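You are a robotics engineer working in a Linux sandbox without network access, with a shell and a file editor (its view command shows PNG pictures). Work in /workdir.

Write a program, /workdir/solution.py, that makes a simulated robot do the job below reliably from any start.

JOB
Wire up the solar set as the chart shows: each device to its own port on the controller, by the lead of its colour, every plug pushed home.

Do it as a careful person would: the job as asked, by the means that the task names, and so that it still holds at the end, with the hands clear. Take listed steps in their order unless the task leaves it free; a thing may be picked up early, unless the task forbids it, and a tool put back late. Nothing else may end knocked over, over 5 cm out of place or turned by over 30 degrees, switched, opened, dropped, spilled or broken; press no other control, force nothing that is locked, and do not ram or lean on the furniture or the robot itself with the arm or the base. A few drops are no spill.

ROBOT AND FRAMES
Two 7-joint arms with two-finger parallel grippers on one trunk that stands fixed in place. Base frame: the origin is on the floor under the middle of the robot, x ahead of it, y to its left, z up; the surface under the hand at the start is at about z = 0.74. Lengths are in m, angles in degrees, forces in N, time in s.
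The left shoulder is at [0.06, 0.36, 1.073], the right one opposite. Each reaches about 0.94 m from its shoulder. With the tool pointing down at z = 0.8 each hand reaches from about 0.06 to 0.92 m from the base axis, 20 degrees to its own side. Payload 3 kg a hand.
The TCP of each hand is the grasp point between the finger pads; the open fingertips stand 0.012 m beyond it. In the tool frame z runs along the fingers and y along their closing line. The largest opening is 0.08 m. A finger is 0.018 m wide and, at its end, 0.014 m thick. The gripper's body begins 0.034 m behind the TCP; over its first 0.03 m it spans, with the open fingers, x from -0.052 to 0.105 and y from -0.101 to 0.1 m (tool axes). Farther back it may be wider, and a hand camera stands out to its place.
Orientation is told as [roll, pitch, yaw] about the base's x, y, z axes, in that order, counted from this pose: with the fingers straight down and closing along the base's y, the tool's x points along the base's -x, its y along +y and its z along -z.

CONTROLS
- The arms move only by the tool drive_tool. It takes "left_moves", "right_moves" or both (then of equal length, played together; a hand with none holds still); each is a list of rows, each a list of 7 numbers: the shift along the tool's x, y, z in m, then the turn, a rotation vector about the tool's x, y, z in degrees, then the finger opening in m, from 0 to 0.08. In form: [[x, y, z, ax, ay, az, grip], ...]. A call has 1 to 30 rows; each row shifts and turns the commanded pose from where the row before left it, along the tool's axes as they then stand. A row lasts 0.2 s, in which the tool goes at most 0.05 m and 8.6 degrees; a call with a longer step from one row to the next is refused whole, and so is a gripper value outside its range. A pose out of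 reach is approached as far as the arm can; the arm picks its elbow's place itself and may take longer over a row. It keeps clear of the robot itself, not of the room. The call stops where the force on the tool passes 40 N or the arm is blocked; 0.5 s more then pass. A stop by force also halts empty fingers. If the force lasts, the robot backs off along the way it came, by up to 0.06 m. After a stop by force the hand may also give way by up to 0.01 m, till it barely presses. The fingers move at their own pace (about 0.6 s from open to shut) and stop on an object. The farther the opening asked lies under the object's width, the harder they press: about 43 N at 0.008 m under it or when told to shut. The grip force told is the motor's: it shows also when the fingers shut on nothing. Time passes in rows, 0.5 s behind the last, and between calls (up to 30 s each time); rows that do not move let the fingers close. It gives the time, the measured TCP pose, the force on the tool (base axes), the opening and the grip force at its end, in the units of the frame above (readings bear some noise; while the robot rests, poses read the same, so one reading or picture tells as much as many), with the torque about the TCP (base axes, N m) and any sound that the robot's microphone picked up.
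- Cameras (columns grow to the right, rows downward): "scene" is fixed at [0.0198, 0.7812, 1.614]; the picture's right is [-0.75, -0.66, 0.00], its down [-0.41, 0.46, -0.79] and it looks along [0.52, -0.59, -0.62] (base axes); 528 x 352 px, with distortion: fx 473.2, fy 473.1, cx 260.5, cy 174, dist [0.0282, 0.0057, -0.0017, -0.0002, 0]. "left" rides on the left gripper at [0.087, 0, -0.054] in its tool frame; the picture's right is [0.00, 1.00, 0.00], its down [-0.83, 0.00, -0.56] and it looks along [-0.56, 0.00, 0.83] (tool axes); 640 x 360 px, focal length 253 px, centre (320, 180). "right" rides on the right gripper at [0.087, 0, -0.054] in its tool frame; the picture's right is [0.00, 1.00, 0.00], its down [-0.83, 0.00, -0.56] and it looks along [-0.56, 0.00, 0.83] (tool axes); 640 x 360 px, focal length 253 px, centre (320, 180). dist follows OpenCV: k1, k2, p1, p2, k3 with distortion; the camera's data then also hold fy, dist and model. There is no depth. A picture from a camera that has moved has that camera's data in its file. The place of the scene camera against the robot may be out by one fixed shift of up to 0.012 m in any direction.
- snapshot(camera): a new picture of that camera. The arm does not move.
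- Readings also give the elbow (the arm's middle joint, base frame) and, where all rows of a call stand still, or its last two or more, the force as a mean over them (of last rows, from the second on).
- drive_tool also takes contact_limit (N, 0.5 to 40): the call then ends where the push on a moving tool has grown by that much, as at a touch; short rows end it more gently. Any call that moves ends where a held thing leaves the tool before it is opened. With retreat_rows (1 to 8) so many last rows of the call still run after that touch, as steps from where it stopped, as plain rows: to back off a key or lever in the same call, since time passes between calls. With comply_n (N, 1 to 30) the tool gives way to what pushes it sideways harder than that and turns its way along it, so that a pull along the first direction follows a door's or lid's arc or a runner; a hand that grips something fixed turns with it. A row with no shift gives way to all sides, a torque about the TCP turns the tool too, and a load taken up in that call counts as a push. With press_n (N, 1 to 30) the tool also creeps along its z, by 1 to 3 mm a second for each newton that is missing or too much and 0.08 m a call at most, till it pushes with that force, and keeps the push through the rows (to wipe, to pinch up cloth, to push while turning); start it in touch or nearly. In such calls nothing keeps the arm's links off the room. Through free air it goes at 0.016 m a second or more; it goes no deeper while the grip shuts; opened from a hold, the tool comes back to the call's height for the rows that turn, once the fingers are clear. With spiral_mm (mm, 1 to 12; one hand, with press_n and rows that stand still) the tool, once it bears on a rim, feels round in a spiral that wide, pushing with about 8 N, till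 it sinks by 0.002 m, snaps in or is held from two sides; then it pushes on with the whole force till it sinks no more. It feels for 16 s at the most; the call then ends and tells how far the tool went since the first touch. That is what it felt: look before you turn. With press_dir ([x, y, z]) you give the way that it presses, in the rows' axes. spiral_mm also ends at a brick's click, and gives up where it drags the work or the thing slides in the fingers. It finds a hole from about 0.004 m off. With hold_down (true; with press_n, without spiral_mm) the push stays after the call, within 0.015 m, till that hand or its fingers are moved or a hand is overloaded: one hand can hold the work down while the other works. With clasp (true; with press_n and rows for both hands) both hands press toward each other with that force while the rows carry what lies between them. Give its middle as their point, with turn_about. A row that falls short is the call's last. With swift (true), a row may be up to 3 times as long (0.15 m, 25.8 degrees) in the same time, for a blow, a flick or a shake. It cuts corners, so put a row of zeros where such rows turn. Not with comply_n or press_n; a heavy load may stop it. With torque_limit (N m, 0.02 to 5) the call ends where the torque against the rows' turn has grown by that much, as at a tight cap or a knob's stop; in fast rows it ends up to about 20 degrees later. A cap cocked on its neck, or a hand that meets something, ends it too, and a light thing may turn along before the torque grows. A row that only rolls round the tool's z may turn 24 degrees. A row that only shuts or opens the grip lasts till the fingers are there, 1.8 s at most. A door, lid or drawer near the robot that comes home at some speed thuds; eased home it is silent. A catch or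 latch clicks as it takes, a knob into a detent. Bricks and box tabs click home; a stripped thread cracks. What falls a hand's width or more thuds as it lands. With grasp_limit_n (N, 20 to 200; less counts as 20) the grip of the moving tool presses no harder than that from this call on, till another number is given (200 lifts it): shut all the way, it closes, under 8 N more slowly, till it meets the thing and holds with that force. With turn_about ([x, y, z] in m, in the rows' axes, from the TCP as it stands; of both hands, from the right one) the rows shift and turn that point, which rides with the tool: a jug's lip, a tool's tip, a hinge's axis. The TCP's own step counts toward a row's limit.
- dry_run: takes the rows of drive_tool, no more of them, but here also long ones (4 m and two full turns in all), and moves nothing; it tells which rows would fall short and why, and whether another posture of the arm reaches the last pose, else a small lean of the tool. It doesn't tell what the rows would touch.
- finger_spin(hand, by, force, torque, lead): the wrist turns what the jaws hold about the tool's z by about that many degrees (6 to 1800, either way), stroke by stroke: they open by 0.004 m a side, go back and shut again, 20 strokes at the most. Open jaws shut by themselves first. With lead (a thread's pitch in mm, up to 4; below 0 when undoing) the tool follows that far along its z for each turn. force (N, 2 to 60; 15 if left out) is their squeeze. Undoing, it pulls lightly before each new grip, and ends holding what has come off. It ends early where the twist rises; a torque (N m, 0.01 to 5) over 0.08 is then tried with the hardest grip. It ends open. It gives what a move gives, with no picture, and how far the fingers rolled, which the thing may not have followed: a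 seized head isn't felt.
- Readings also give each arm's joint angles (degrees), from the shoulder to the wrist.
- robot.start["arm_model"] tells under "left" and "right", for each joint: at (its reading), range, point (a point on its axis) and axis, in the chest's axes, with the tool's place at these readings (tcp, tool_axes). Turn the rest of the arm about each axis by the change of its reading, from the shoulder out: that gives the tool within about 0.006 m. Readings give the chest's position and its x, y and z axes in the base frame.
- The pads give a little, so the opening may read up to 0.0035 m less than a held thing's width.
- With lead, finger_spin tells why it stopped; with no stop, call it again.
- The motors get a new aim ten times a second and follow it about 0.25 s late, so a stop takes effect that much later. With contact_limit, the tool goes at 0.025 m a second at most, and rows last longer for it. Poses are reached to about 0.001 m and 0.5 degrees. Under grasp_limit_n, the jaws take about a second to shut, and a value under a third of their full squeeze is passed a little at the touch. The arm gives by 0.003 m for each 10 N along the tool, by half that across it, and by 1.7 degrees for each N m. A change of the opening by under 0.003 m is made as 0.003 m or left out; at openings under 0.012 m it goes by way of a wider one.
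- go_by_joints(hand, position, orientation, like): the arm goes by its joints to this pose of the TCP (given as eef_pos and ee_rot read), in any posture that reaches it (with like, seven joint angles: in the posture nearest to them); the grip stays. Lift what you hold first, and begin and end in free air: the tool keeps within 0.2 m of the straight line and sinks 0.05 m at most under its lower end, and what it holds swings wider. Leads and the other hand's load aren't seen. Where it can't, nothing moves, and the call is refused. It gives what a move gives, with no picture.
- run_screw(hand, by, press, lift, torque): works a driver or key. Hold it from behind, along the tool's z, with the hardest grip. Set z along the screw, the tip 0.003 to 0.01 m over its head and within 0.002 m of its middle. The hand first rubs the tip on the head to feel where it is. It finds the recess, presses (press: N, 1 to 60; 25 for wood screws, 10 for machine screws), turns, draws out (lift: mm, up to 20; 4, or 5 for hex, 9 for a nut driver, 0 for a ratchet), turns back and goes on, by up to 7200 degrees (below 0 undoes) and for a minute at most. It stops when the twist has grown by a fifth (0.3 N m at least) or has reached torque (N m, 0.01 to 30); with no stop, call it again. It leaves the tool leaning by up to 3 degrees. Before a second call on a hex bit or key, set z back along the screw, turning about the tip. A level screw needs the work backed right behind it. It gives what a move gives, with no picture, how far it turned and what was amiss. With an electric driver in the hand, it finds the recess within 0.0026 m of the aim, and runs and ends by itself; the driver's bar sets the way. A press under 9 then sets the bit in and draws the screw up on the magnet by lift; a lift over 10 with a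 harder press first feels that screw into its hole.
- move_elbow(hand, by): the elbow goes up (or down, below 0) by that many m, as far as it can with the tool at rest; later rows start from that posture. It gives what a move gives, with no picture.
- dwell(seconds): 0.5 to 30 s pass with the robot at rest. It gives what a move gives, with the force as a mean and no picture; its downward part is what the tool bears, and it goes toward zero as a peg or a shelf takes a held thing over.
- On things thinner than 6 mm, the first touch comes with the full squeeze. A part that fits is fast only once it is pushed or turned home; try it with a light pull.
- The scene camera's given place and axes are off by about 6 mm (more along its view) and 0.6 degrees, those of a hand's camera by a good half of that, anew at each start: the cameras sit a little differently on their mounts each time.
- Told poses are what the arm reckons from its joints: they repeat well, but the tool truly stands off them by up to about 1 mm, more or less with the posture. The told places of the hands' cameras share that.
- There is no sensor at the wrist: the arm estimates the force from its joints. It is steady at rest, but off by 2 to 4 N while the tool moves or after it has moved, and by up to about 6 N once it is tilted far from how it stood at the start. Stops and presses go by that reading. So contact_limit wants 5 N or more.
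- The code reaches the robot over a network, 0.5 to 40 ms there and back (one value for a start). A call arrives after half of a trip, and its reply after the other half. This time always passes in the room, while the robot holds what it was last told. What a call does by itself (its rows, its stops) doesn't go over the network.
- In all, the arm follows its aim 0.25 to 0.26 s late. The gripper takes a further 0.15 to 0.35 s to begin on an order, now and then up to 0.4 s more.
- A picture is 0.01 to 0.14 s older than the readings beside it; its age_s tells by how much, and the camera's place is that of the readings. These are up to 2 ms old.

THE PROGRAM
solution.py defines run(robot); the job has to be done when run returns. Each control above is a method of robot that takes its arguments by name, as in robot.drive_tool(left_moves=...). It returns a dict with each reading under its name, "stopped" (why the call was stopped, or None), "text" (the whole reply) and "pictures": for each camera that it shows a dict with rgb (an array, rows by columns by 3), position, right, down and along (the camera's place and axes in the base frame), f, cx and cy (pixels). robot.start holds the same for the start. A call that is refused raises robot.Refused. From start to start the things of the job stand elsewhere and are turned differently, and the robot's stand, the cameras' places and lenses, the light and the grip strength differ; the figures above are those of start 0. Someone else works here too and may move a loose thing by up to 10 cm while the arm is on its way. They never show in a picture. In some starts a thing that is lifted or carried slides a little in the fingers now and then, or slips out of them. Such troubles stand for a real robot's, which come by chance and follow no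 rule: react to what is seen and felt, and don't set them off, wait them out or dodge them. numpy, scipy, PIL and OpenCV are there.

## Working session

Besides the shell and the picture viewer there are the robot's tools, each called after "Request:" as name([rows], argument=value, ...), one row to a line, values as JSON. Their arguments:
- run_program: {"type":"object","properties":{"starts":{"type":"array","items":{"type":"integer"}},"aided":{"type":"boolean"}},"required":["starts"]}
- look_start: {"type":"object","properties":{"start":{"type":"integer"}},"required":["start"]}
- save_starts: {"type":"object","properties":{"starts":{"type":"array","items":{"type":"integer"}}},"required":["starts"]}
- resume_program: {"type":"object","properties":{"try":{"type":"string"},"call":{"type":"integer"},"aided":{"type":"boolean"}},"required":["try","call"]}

Start 0 reads:
t: 0.0
left_eef_pos: [0.484, 0.1718, 1.0668]
left_ee_rot: [0.0, 0.0, 0.0]
left_wrist_force: [0.0, 0.0, 0.0]
left_moment: [0.0, 0.0, 0.0]
left_opening: 0.08
left_finger_force: 0.2
left_joint angles: [15.8, -14.1, 7.8, 134.8, 2.2, 59.2, 22.2]
left_elbow: [0.0591, 0.3492, 1.3991]
right_eef_pos: [0.5392, -0.2005, 1.0123]
right_ee_rot: [0.0, 0.1, 0.0]
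right_wrist_force: [0.0, 0.0, 0.0]
right_moment: [0.0, 0.0, 0.0]
right_opening: 0.08
right_finger_force: 0.0
right_joint angles: [13.7, -3.1, 4.7, 131.5, 0.4, 51.8, 18.1]
right_elbow: [0.1211, -0.338, 1.393]
chest position: [-0.0, 0.0001, 1.0729]
chest axes: [[1.0, -0.0002, 0.0], [0.0002, 1.0, 0.0], [0.0, 0.0, 1.0]]
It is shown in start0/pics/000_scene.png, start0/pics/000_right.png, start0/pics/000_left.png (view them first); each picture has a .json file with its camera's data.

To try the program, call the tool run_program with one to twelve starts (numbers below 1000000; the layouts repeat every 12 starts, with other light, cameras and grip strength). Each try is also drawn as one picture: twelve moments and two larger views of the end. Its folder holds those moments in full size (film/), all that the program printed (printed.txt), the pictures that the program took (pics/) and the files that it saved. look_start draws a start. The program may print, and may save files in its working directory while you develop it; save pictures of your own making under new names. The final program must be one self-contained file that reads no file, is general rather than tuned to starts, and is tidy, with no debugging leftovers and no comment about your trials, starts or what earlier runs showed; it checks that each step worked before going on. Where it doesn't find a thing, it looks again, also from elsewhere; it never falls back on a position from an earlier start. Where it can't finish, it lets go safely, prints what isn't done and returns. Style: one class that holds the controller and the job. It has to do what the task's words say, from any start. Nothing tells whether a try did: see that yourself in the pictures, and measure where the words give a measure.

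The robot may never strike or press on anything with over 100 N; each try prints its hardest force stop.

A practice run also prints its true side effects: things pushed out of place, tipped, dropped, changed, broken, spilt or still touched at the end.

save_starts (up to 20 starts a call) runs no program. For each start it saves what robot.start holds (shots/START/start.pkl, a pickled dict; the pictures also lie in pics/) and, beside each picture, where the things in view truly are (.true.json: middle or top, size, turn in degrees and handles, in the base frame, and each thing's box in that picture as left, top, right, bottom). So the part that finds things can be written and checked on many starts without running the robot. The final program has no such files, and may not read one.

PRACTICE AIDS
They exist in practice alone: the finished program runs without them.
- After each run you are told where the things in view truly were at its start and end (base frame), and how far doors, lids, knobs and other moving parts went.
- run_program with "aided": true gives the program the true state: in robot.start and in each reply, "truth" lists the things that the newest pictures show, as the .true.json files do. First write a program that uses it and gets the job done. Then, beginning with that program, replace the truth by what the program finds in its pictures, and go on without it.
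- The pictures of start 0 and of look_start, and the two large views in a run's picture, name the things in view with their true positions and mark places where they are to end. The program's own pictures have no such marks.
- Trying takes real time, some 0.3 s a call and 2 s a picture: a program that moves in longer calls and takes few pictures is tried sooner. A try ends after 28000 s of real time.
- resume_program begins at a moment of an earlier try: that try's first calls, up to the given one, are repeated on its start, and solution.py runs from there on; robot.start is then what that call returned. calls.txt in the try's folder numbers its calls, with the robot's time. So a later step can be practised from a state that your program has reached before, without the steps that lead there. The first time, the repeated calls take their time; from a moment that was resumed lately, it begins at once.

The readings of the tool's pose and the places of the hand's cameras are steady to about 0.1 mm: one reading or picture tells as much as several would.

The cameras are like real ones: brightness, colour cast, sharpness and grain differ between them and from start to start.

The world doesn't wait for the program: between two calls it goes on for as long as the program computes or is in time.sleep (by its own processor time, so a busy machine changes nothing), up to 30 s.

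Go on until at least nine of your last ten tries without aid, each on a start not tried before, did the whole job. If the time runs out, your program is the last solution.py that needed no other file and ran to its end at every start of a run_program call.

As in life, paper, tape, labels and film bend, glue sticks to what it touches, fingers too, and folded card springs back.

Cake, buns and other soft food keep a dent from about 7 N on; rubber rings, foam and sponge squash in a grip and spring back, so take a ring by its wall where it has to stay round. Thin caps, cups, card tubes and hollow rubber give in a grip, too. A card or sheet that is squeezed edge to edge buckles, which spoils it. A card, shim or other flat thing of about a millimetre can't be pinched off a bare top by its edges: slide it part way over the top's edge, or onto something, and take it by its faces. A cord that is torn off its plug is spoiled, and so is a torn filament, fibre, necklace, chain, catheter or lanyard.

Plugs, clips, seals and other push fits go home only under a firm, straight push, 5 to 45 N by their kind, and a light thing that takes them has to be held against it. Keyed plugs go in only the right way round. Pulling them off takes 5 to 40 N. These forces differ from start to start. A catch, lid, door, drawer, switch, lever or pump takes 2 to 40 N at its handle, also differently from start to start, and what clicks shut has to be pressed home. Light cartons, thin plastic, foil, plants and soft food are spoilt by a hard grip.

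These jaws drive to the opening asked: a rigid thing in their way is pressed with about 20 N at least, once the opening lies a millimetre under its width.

```bash
cd /workdir; ls -laR . | head -50; cat start0/pics/*.json; nproc; python3 -V; pip list 2>/dev/null
```

```text
.:
total 16
drwxr-xr-x  4 agent agent 4096 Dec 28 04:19 .
drwxr-xr-x 22 root  root  4096 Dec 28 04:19 ..
drwxr-xr-x  2 agent agent 4096 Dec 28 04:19 pics
drwxr-xr-x  3 agent agent 4096 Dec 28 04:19 start0

./pics:
total 8
drwxr-xr-x 2 agent agent 4096 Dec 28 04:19 .
drwxr-xr-x 4 agent agent 4096 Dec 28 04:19 ..

./start0:
total 12
drwxr-xr-x 3 agent agent 4096 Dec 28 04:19 .
drwxr-xr-x 4 agent agent 4096 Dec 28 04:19 ..
drwxr-xr-x 2 agent agent 4096 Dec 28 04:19 pics

./start0/pics:
total 1064
drwxr-xr-x 2 agent agent   4096 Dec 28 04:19 .
drwxr-xr-x 3 agent agent   4096 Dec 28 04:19 ..
-rw-r--r-- 1 agent agent    197 Jan  1  1970 000_left.json
-rw-r--r-- 1 agent agent 363154 Jan  1  1970 000_left.png
-rw-r--r-- 1 agent agent    195 Jan  1  1970 000_right.json
-rw-r--r-- 1 agent agent 388431 Jan  1  1970 000_right.png
-rw-r--r-- 1 agent agent    276 Jan  1  1970 000_scene.json
-rw-r--r-- 1 agent agent 314783 Jan  1  1970 000_scene.png
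{"position": [0.3979, 0.1716, 1.1199], "right": [0.0009, 1.0, -0.0001], "down": [0.8258, -0.0006, 0.5639], "along": [0.5639, -0.0005, -0.8258], "f": 252.9, "cx": 320.0, "cy": 180.0, "age_s": 0.104}{"position": [0.4526, -0.2026, 1.0664], "right": [0.0006, 1.0, 0.0001], "down": [0.8272, -0.0006, 0.562], "along": [0.562, -0.0002, -0.8272], "f": 252.9, "cx": 320.0, "cy": 180.0, "age_s": 0.131}{"position": [0.0198, 0.7812, 1.614], "right": [-0.751, -0.6602, 0.0], "down": [-0.4071, 0.4631, -0.7873], "along": [0.5198, -0.5913, -0.6166], "f": 473.2, "cx": 260.5, "cy": 174.0, "fy": 473.1, "dist": [0.0282, 0.0057, -0.0017, -0.0002, 0], "model": "radial", "age_s": 0.114}2
Python 3.13.15
```

View /workdir/start0/pics/000_scene.png

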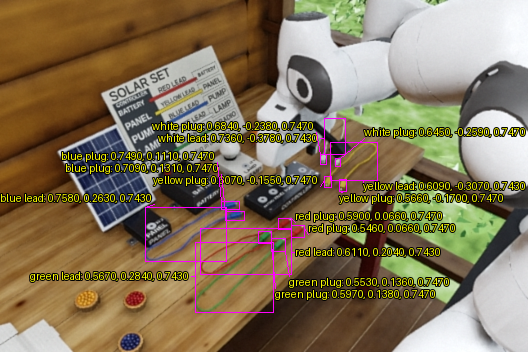

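View /workdir/start0/pics/000_right.png

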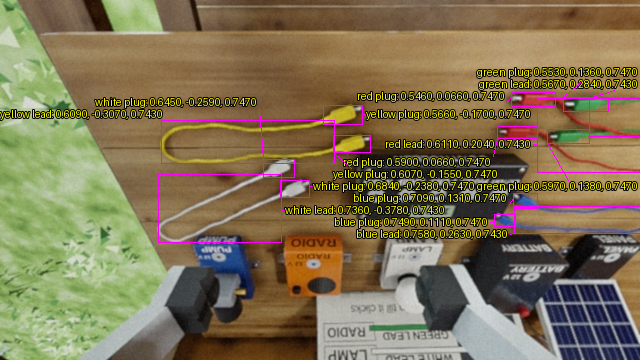

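View /workdir/start0/pics/000_left.png

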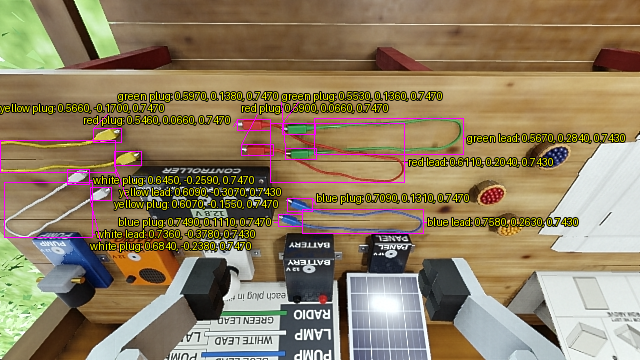

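Request:
save_starts(starts=[0,1,2,3,4,5,6,7,8,9,10,11])

```text
shots/0: start.pkl, pics/000_scene.true.json, pics/000_right.true.json, pics/000_left.true.json
shots/1: start.pkl, pics/000_scene.true.json, pics/000_right.true.json, pics/000_left.true.json
shots/2: start.pkl, pics/000_scene.true.json, pics/000_right.true.json, pics/000_left.true.json
shots/3: start.pkl, pics/000_scene.true.json, pics/000_right.true.json, pics/000_left.true.json
shots/4: start.pkl, pics/000_scene.true.json, pics/000_right.true.json, pics/000_left.true.json
shots/5: start.pkl, pics/000_scene.true.json, pics/000_right.true.json, pics/000_left.true.json
shots/6: start.pkl, pics/000_scene.true.json, pics/000_right.true.json, pics/000_left.true.json
shots/7: start.pkl, pics/000_scene.true.json, pics/000_right.true.json, pics/000_left.true.json
shots/8: start.pkl, pics/000_scene.true.json, pics/000_right.true.json, pics/000_left.true.json
shots/9: start.pkl, pics/000_scene.true.json, pics/000_right.true.json, pics/000_left.true.json
shots/10: start.pkl, pics/000_scene.true.json, pics/000_right.true.json, pics/000_left.true.json
shots/11: start.pkl, pics/000_scene.true.json, pics/000_right.true.json, pics/000_left.true.json
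```

```bash
cd /workdir; mkdir -p v; python3 -c "
import cv2,numpy as np
ims=[cv2.imread(f'shots/{i}/pics/000_scene.png') for i in range(12)]
cv2.imwrite('v/a.png',np.vstack([np.hstack(ims[i*3:i*3+3]) for i in range(4)]))
ims=[np.hstack([cv2.imread(f'shots/{i}/pics/000_left.png')[::-1,::-1],cv2.imread(f'shots/{i}/pics/000_right.png')[::-1,::-1]]) for i in range(12)]
cv2.imwrite('v/b.png',np.vstack(ims[:4]))
cv2.imwrite('v/c.png',np.vstack(ims[4:8]))
cv2.imwrite('v/d.png',np.vstack(ims[8:]))
cv2.imwrite('v/e.png',cv2.resize(cv2.imread('shots/0/pics/000_scene.png'),None,fx=3,fy=3,interpolation=cv2.INTER_CUBIC))
"
```

```text
(no output)
```

View /workdir/v/a.png

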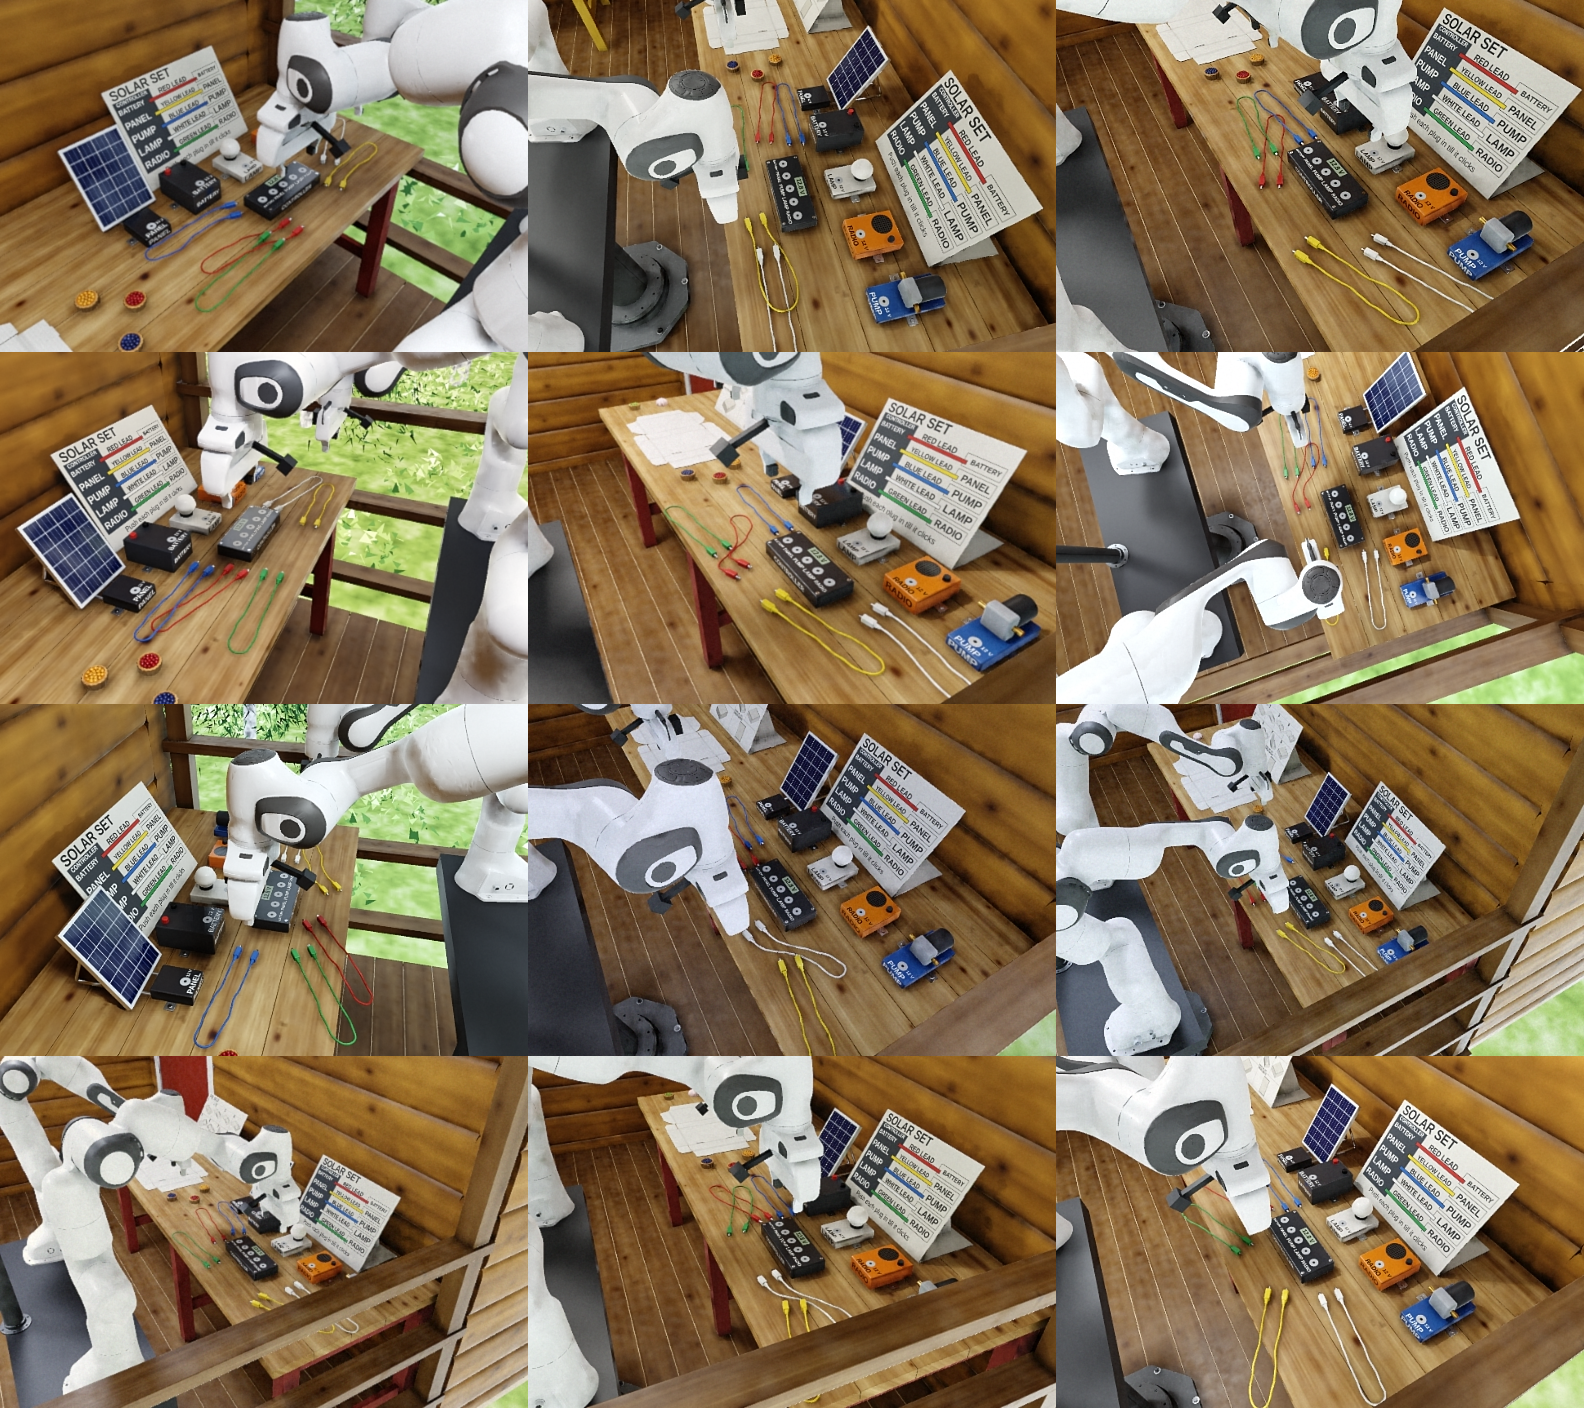

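View /workdir/v/b.png

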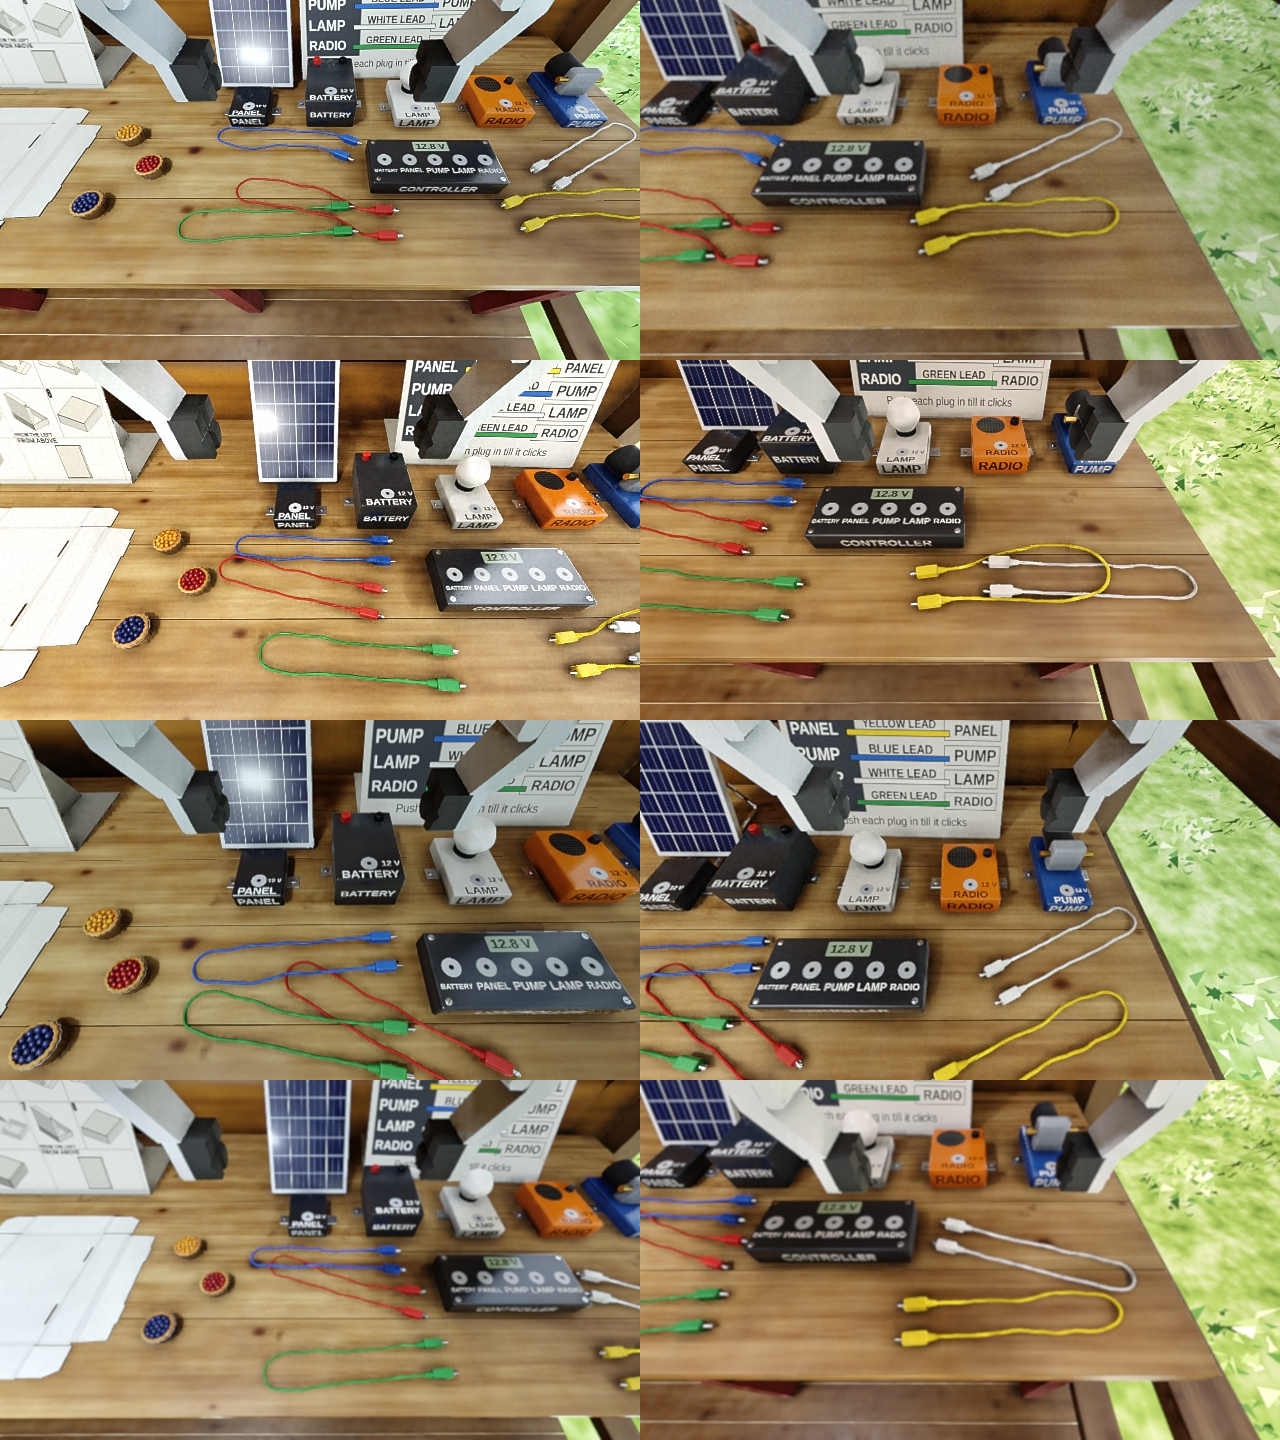

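View /workdir/v/e.png

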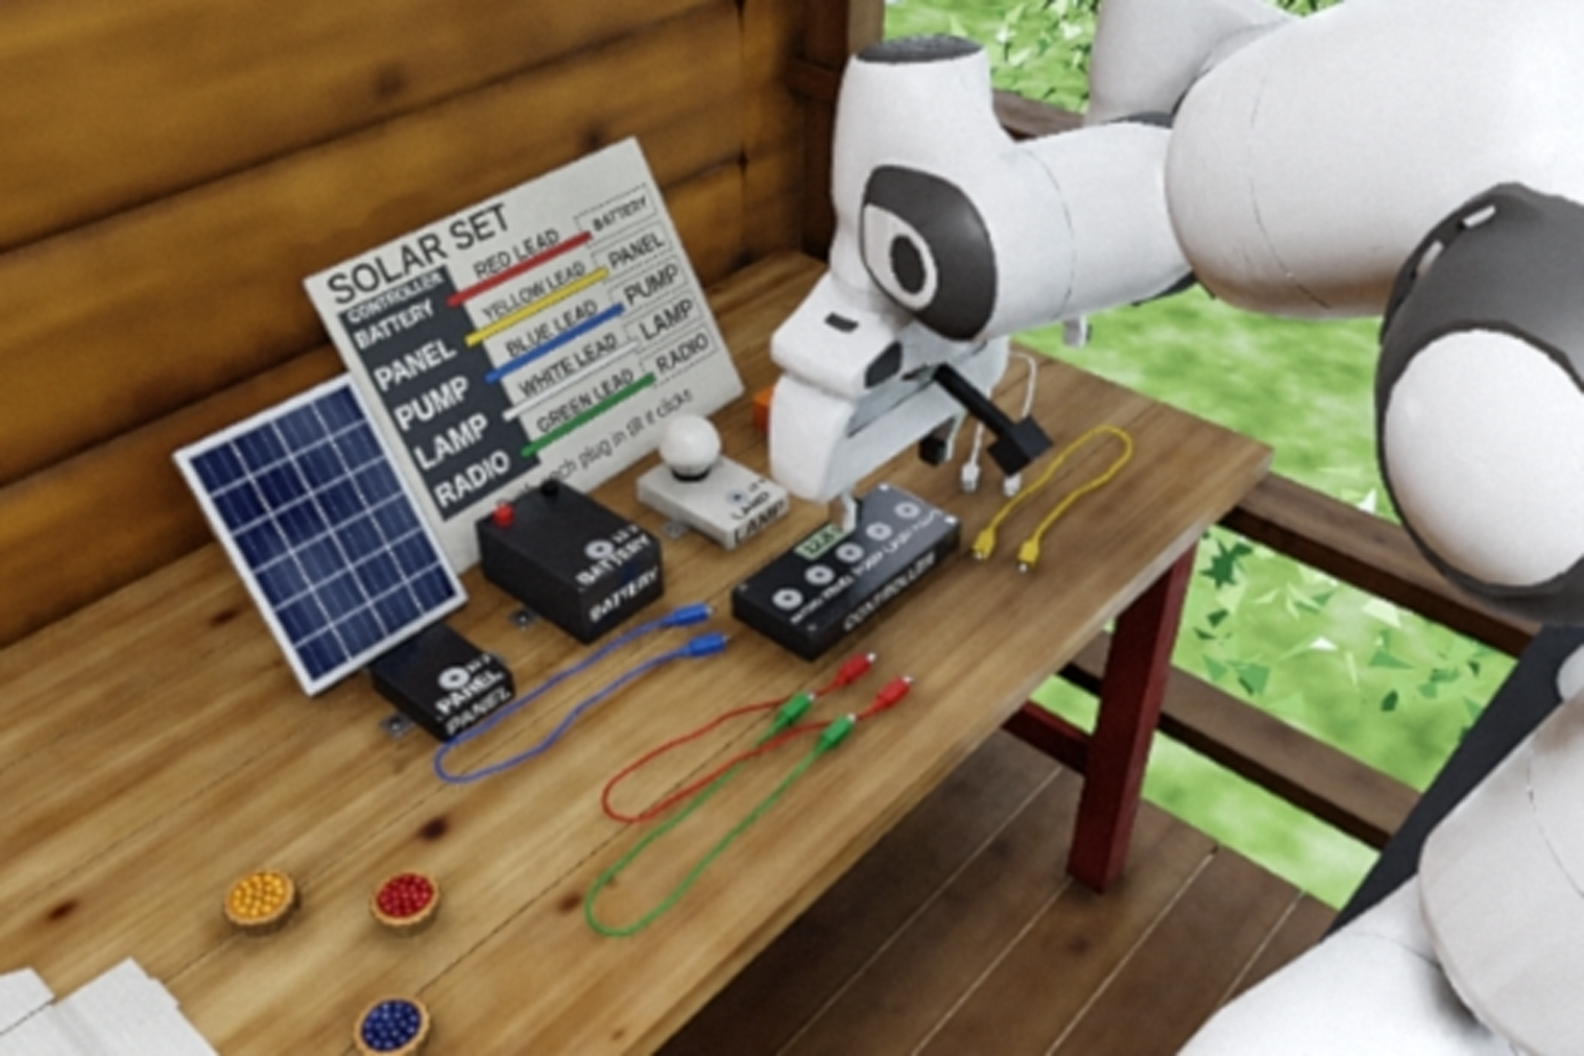

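View /workdir/v/c.png

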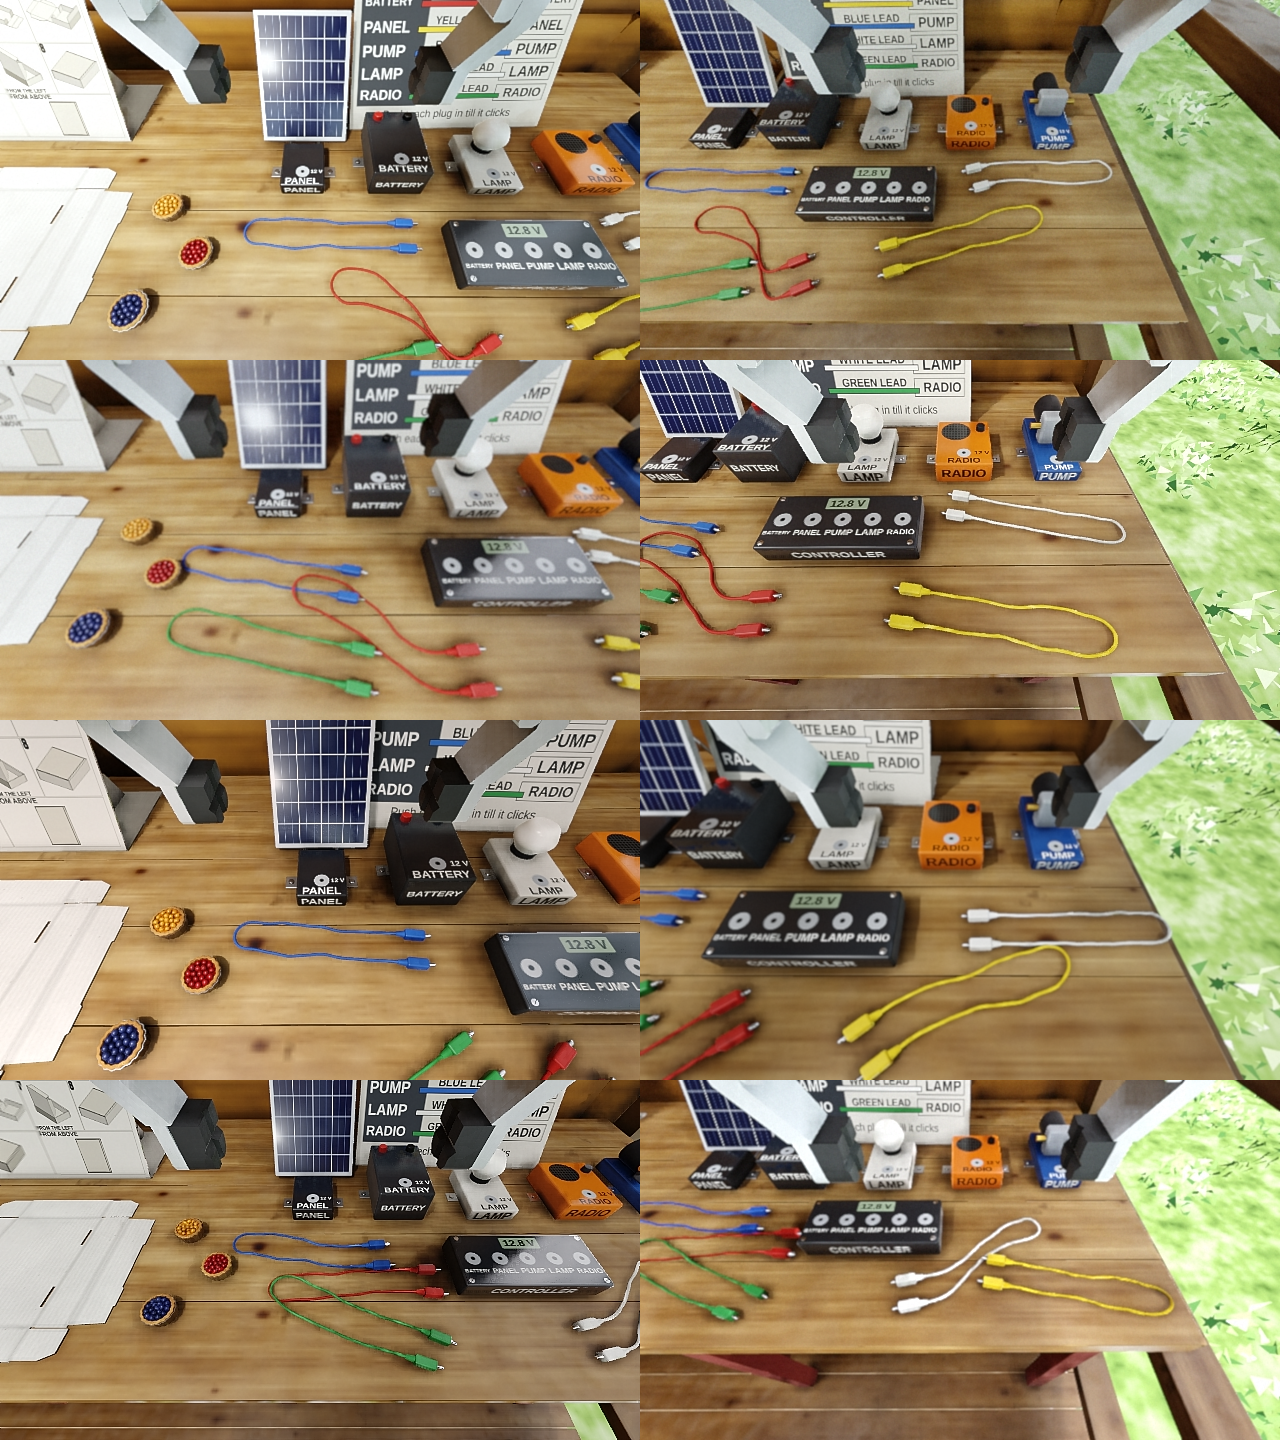

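View /workdir/v/d.png

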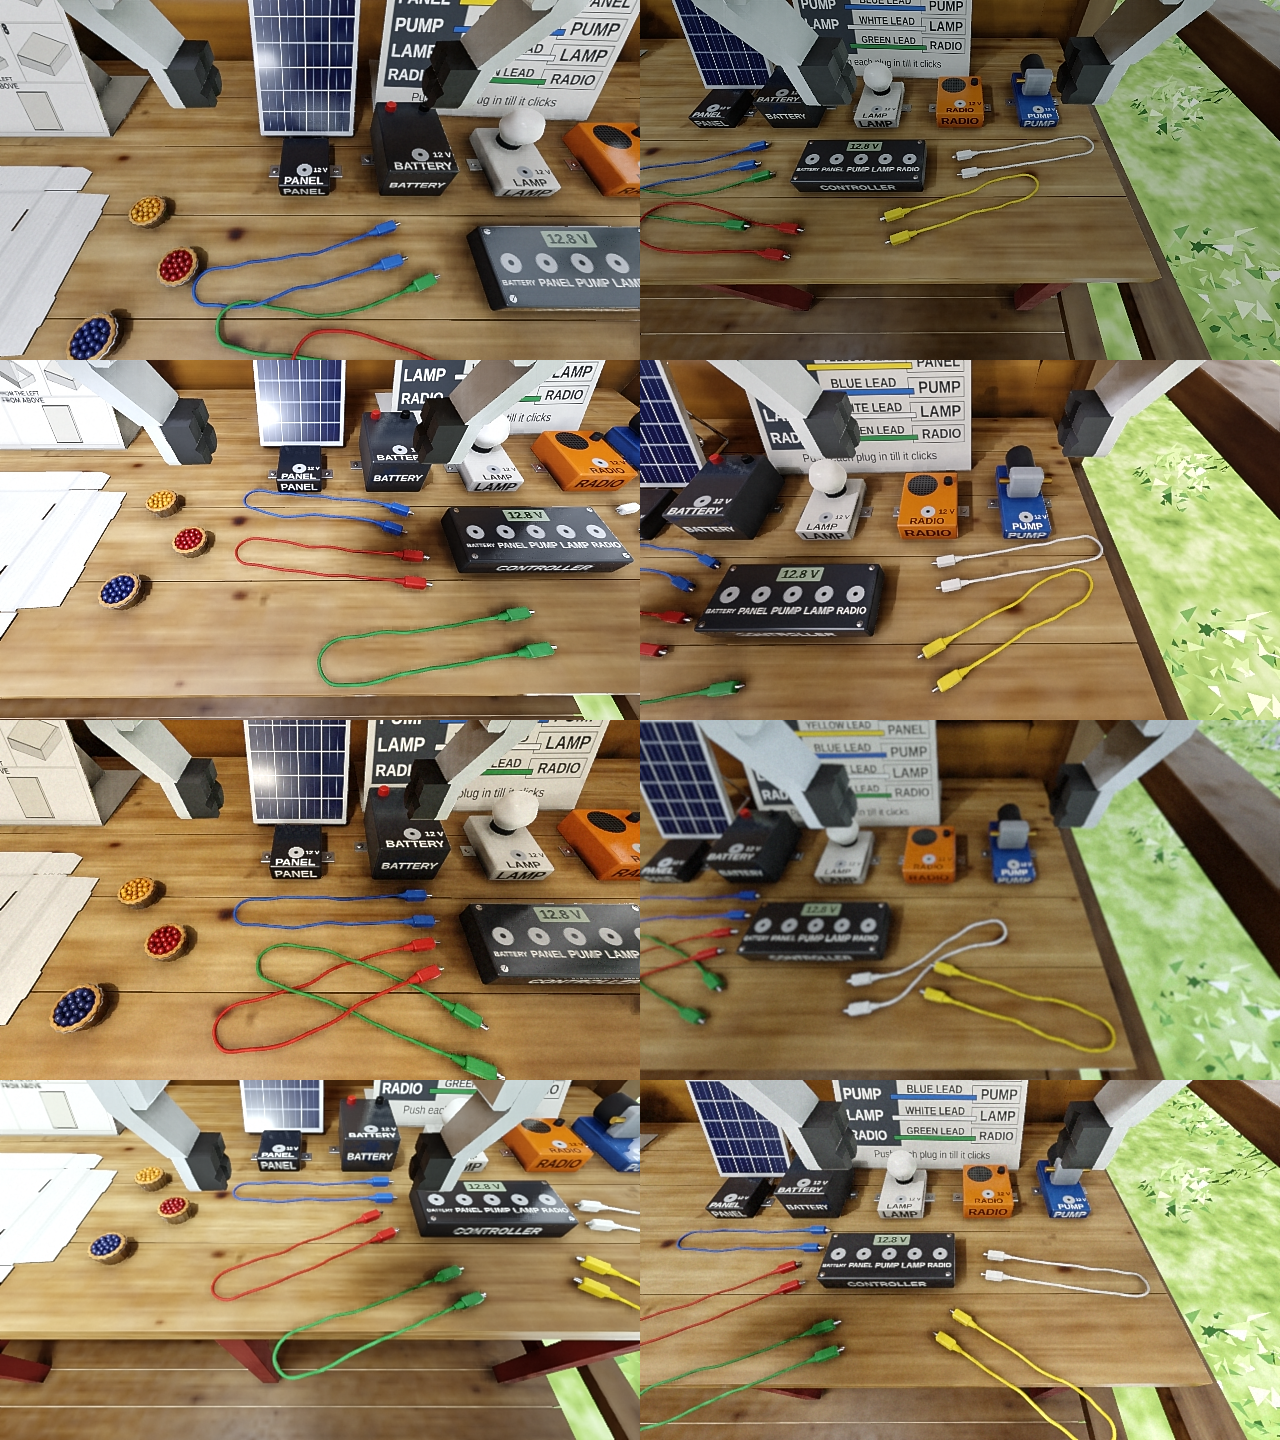

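```bash
cd /workdir; python3 -c "
import json,pickle,numpy as np
for i in range(12):
    s=pickle.load(open(f'shots/{i}/start.pkl','rb'))
    T={}
    for c in ['scene','left','right']:
        for t in json.load(open(f'shots/{i}/pics/000_{c}.true.json'))['things']:
            T[(t['name'],tuple(t['centre']))]=t
    print(i,s['left_eef_pos'],s['left_ee_rot'],s['right_eef_pos'],s['right_ee_rot'],s['pictures']['left']['f'],s['pictures']['right']['f'],s['chest position'])
    print('   ',' '.join(f\"{k[0][0]}({t['centre'][0]:.2f},{t['centre'][1]:.2f},{t['centre'][2]:.3f},{t['yaw']:.0f})\" for k,t in sorted(T.items()) if 'plug' in k[0]), set(k[0] for k in T if 'plug' not in k[0] and 'lead' not in k[0]), set(tuple(t['size']) for t in T.values() if 'size' in t))
"
```

```text
0 [0.484, 0.1718, 1.0668] [0.0, 0.0, 0.0] [0.5392, -0.2005, 1.0123] [0.0, 0.1, 0.0] 252.9 252.9 [-0.0, 0.0001, 1.0729]
    b(0.71,0.13,0.747,53) b(0.75,0.11,0.747,70) g(0.55,0.14,0.747,98) g(0.60,0.14,0.747,120) r(0.55,0.07,0.747,66) r(0.59,0.07,0.747,57) w(0.65,-0.26,0.747,116) w(0.68,-0.24,0.747,122) y(0.57,-0.17,0.747,115) y(0.61,-0.15,0.747,100) set() {(0.014, 0.014, 0.052)}
1 [0.5825, 0.2245, 1.0882] [0.0, -0.1, 0.0] [0.5083, -0.1909, 1.0119] [0.0, 0.0, 0.1] 252.9 252.9 [0.0001, 0.0001, 1.0729]
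    b(0.72,0.11,0.747,73) b(0.76,0.11,0.747,62) g(0.52,0.05,0.747,83) g(0.57,0.05,0.747,88) r(0.62,0.15,0.747,91) r(0.67,0.14,0.747,76) w(0.56,-0.24,0.747,86) w(0.60,-0.24,0.747,93) y(0.54,-0.15,0.747,99) y(0.58,-0.14,0.747,114) {'lingonberry tartlet'} {(0.014, 0.014, 0.052), (0.051, 0.051, 0.025)}
2 [0.6033, 0.119, 1.0324] [0.0, 0.0, 0.0] [0.5929, -0.2843, 1.0669] [0.0, 0.1, 0.0] 252.9 252.9 [-0.0001, 0.0001, 1.0732]
    b(0.64,0.04,0.747,-86) b(0.68,0.04,0.747,99) g(0.52,0.04,0.747,-114) g(0.56,0.03,0.747,-96) r(0.49,-0.05,0.747,-174) r(0.53,-0.07,0.747,62) w(0.60,-0.36,0.747,114) w(0.64,-0.34,0.747,119) y(0.47,-0.29,0.747,114) y(0.51,-0.28,0.747,101) {'lingonberry tartlet'} {(0.014, 0.014, 0.052), (0.051, 0.051, 0.025)}
3 [0.5488, 0.2962, 1.0939] [0.0, 0.0, 0.0] [0.5099, -0.2172, 0.9914] [0.0, 0.0, 0.0] 252.9 252.9 [0.0001, 0.0001, 1.0731]
    b(0.71,0.16,0.747,-18) b(0.75,0.16,0.747,11) g(0.53,0.12,0.747,92) g(0.57,0.12,0.747,97) r(0.62,0.14,0.747,72) r(0.67,0.14,0.747,-107) w(0.65,-0.20,0.747,71) w(0.69,-0.21,0.747,77) y(0.52,-0.16,0.747,95) y(0.56,-0.16,0.747,81) {'lingonberry tartlet'} {(0.014, 0.014, 0.052), (0.051, 0.051, 0.025)}
4 [0.5934, 0.2891, 1.0863] [0.0, 0.0, 0.0] [0.477, -0.1902, 1.0958] [-0.1, 0.0, 0.2] 252.9 252.9 [0.0, -0.0, 1.073]
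    b(0.64,0.15,0.747,75) b(0.68,0.15,0.747,64) g(0.46,0.14,0.747,101) g(0.50,0.15,0.747,138) r(0.47,0.05,0.747,72) r(0.51,0.06,0.747,-134) w(0.65,-0.23,0.747,115) w(0.69,-0.22,0.747,101) y(0.49,-0.09,0.747,108) y(0.54,-0.07,0.747,95) {'lingonberry tartlet'} {(0.014, 0.014, 0.052), (0.051, 0.051, 0.025)}
5 [0.5917, 0.1431, 1.0428] [0.0, 0.0, 0.0] [0.5262, -0.3004, 1.0135] [0.0, 0.0, 0.0] 252.9 252.9 [-0.0001, -0.0001, 1.0731]
    b(0.64,0.11,0.747,86) b(0.68,0.10,0.747,55) g(0.53,0.10,0.747,75) g(0.57,0.09,0.747,87) r(0.52,-0.04,0.747,82) r(0.57,-0.04,0.747,109) w(0.71,-0.30,0.747,76) w(0.75,-0.31,0.747,81) y(0.53,-0.23,0.747,82) y(0.58,-0.24,0.747,68) {'lingonberry tartlet'} {(0.014, 0.014, 0.052), (0.051, 0.051, 0.025)}
6 [0.6059, 0.2196, 1.0345] [0.0, 0.0, 0.0] [0.5539, -0.323, 1.0034] [0.0, 0.0, 0.0] 252.9 252.9 [-0.0, 0.0, 1.0731]
    b(0.64,0.09,0.747,71) b(0.69,0.08,0.747,60) g(0.51,0.04,0.747,-166) g(0.54,0.06,0.747,-164) r(0.50,-0.08,0.747,-107) r(0.53,-0.05,0.747,-148) w(0.61,-0.35,0.747,91) w(0.65,-0.35,0.747,92) y(0.47,-0.24,0.747,133) y(0.51,-0.21,0.747,118) {'lingonberry tartlet'} {(0.014, 0.014, 0.052), (0.051, 0.051, 0.025)}
7 [0.53, 0.2522, 1.0701] [0.3, 0.1, -0.2] [0.4653, -0.2276, 1.0376] [0.0, 0.0, 0.0] 252.9 252.9 [0.0, -0.0, 1.073]
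    b(0.68,0.15,0.747,89) b(0.72,0.15,0.747,100) g(0.52,0.11,0.747,-44) g(0.56,0.08,0.747,24) r(0.63,0.07,0.747,16) r(0.67,0.08,0.747,90) w(0.53,-0.15,0.747,123) w(0.57,-0.14,0.747,84) y(0.57,-0.28,0.747,79) y(0.61,-0.29,0.747,43) {'lingonberry tartlet'} {(0.014, 0.014, 0.052), (0.051, 0.051, 0.025)}
8 [0.6648, 0.1447, 1.0417] [0.0, 0.0, 0.0] [0.4667, -0.3577, 1.0823] [0.0, 0.1, 0.0] 252.9 252.9 [-0.0001, -0.0001, 1.073]
    b(0.68,0.05,0.747,1) b(0.73,0.05,0.747,107) g(0.56,0.01,0.747,103) g(0.66,0.01,0.747,43) r(0.51,-0.07,0.747,101) r(0.55,-0.08,0.747,100) w(0.67,-0.38,0.747,100) w(0.71,-0.37,0.747,106) y(0.54,-0.27,0.747,111) y(0.58,-0.25,0.747,98) {'lingonberry tartlet'} {(0.014, 0.014, 0.052), (0.051, 0.051, 0.025)}
9 [0.4931, 0.2363, 1.0213] [0.0, 0.0, 0.0] [0.5738, -0.314, 1.0601] [0.0, 0.0, 0.0] 252.9 252.9 [-0.0002, -0.0001, 1.0728]
    b(0.66,0.12,0.747,62) b(0.69,0.10,0.747,69) g(0.47,-0.03,0.747,96) g(0.51,-0.02,0.747,101) r(0.56,0.10,0.747,98) r(0.60,0.10,0.747,82) w(0.65,-0.30,0.747,100) w(0.69,-0.29,0.747,105) y(0.52,-0.30,0.747,120) y(0.56,-0.28,0.747,106) {'lingonberry tartlet'} {(0.014, 0.014, 0.052), (0.051, 0.051, 0.025)}
10 [0.6294, 0.1852, 1.0] [0.0, 0.0, 0.0] [0.5565, -0.3677, 1.0956] [0.0, -0.1, 0.0] 252.9 252.9 [-0.0, 0.0, 1.0731]
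    b(0.71,0.04,0.747,78) b(0.76,0.04,0.747,66) g(0.54,0.02,0.747,-5) g(0.59,0.02,0.747,-9) r(0.64,0.05,0.748,-69) r(0.68,0.05,0.747,112) w(0.55,-0.22,0.747,120) w(0.59,-0.22,0.747,83) y(0.57,-0.33,0.747,73) y(0.61,-0.35,0.747,41) {'lingonberry tartlet'} {(0.014, 0.014, 0.052), (0.051, 0.051, 0.025)}
11 [0.4616, 0.2419, 0.9905] [0.1, 0.1, 0.0] [0.5075, -0.1504, 1.0843] [0.0, 0.0, 0.0] 252.9 252.9 [0.0, 0.0001, 1.073]
    b(0.71,0.13,0.747,77) b(0.75,0.13,0.747,65) g(0.51,0.04,0.747,-135) g(0.56,0.06,0.747,-162) r(0.63,0.14,0.747,132) r(0.67,0.16,0.747,116) w(0.65,-0.21,0.747,79) w(0.69,-0.22,0.747,84) y(0.53,-0.13,0.747,-64) y(0.57,-0.16,0.747,-40) {'lingonberry tartlet'} {(0.014, 0.014, 0.052), (0.051, 0.051, 0.025)}
```

```bash
mkdir -p /workdir/dev; cd /workdir; cat > dev/base.py <<'EOF'
import numpy as np, cv2, pickle, time
from scipy.spatial.transform import Rotation as Rot
np.set_printoptions(precision=4, suppress=True, linewidth=200)
R0 = np.diag([-1.0, 1.0, -1.0])
def rot_of(rpy): return Rot.from_euler('xyz', rpy, degrees=True).as_matrix() @ R0
def rpy_of(R): return Rot.from_matrix(R @ R0.T).as_euler('xyz', degrees=True)
def RR(yaw, tilt=0.0):
    "tilt>0: fingers lean away from the camera side (camera low)"
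    return Rot.from_euler('ZY', [yaw, -tilt], degrees=True).as_matrix() @ R0
class B:
    def __init__(s, robot):
        s.r = robot; s.last = robot.start; s.n = 0
        s.grip = {h: float(robot.start[h + '_opening']) for h in ('left', 'right')}
        s.shots = []
    def pose(s, h):
        return np.array(s.last[h + '_eef_pos']), rot_of(s.last[h + '_ee_rot'])
    def rows(s, h, p, R, grip, step=0.04, turn=8.0):
        p0, Ra = s.pose(h)
        rv = Rot.from_matrix(Ra.T @ R).as_rotvec()
        n = int(max(1, np.ceil(np.linalg.norm(p - p0) / step), np.ceil(np.degrees(np.linalg.norm(rv)) / turn)))
        out = []
        for i in range(n):
            Ri = Ra @ Rot.from_rotvec(rv * i / n).as_matrix()
            out.append([*map(float, Ri.T @ (p - p0) / n), *map(float, np.degrees(rv) / n), grip])
        return out
    def drive(s, h, rows, **kw):
        for i in range(0, len(rows), 30):
            s.last = s.r.drive_tool(**{h + '_moves': rows[i:i + 30]}, **kw)
            if s.last['stopped']: print('STOP', s.last['stopped']); break
        return s.last
    def move(s, h, p, R=None, grip=None, step=0.04, turn=8.0, **kw):
        p = np.array(p, float)
        if R is None: R = s.pose(h)[1]
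        if grip is not None: s.grip[h] = grip
        s.drive(h, s.rows(h, p, R, s.grip[h], step, turn), **kw)
        q, Q = s.pose(h)
        print(f"t={s.last['t']:.1f} move", h, p, 'err mm', ((q - p) * 1000).round(1), 'deg', np.degrees(Rot.from_matrix(Q @ R.T).as_rotvec()).round(1), 'F', s.last[h + '_wrist_force'], 'q', s.last[h + '_joint angles'], s.last.get('sound', ''))
        return s.last
    def snap(s, cam, tag=''):
        r = s.r.snapshot(camera=cam)
        pic = dict(r['pictures'][cam]); pic['tag'] = tag; pic['cam'] = cam
        pic['read'] = {k: v for k, v in s.last.items() if k not in ('pictures', 'text', 'arm_model')}
        pic['truth'] = r.get('truth')
        s.shots.append(pic)
        return pic
    def save(s):
        pickle.dump(s.shots, open('shots.pkl', 'wb'))
EOF
cat > dev/e1.py <<'EOF'
def run(robot):
    b = B(robot)
    print([k for k in dir(robot) if not k.startswith('_')])
    t=time.time()
    r = b.move('left', [0.62, 0.15, 0.92], RR(0)); print(r['text']); print(r.keys(), list(r.get('pictures', {})), time.time()-t)
    t=time.time()
    r = robot.snapshot(camera='left'); print(r['text'], r.keys(), time.time()-t)
    b.move('right', [0.55, -0.40, 1.05], RR(0))
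    b.move('left', [0.60, 0.10, 0.80], RR(0, -15)); b.snap('left', 'plugs')
    b.move('left', [0.60, 0.10, 0.92], RR(0))
    for y in (0.22, 0.10, -0.02):
        b.move('left', [0.78, y, 0.93], RR(0, -10)); b.snap('left', 'dev')
    b.move('left', [0.70, -0.05, 0.87], RR(0, -20)); b.snap('left', 'ctl')
    b.move('left', [0.60, -0.05, 0.85], RR(0, 25)); b.snap('left', 'ctl')
    b.move('left', [0.55, 0.0, 1.0], RR(0, 25)); b.snap('left', 'chart')
    b.move('left', [0.55, 0.2, 1.0], RR(0, 0))
    for y in (-0.15, -0.28):
        b.move('right', [0.78, y, 0.93], RR(0, -10)); b.snap('right', 'dev')
    b.move('right', [0.55, -0.15, 0.97], RR(0, 0), grip=0.014)
    b.move('left', [0.55, 0.12, 0.97], RR(-90, 56)); b.snap('left', 'other')
    b.move('right', [0.55, -0.10, 0.97], RR(90, 0)); b.snap('left', 'other')
    b.move('right', [0.55, -0.10, 0.97], RR(45, 0)); b.snap('left', 'other')
    b.snap('right', 'self')
    b.snap('scene')
    b.save()
EOF
cat dev/base.py dev/e1.py > solution.py
```

```text
(no output)
```

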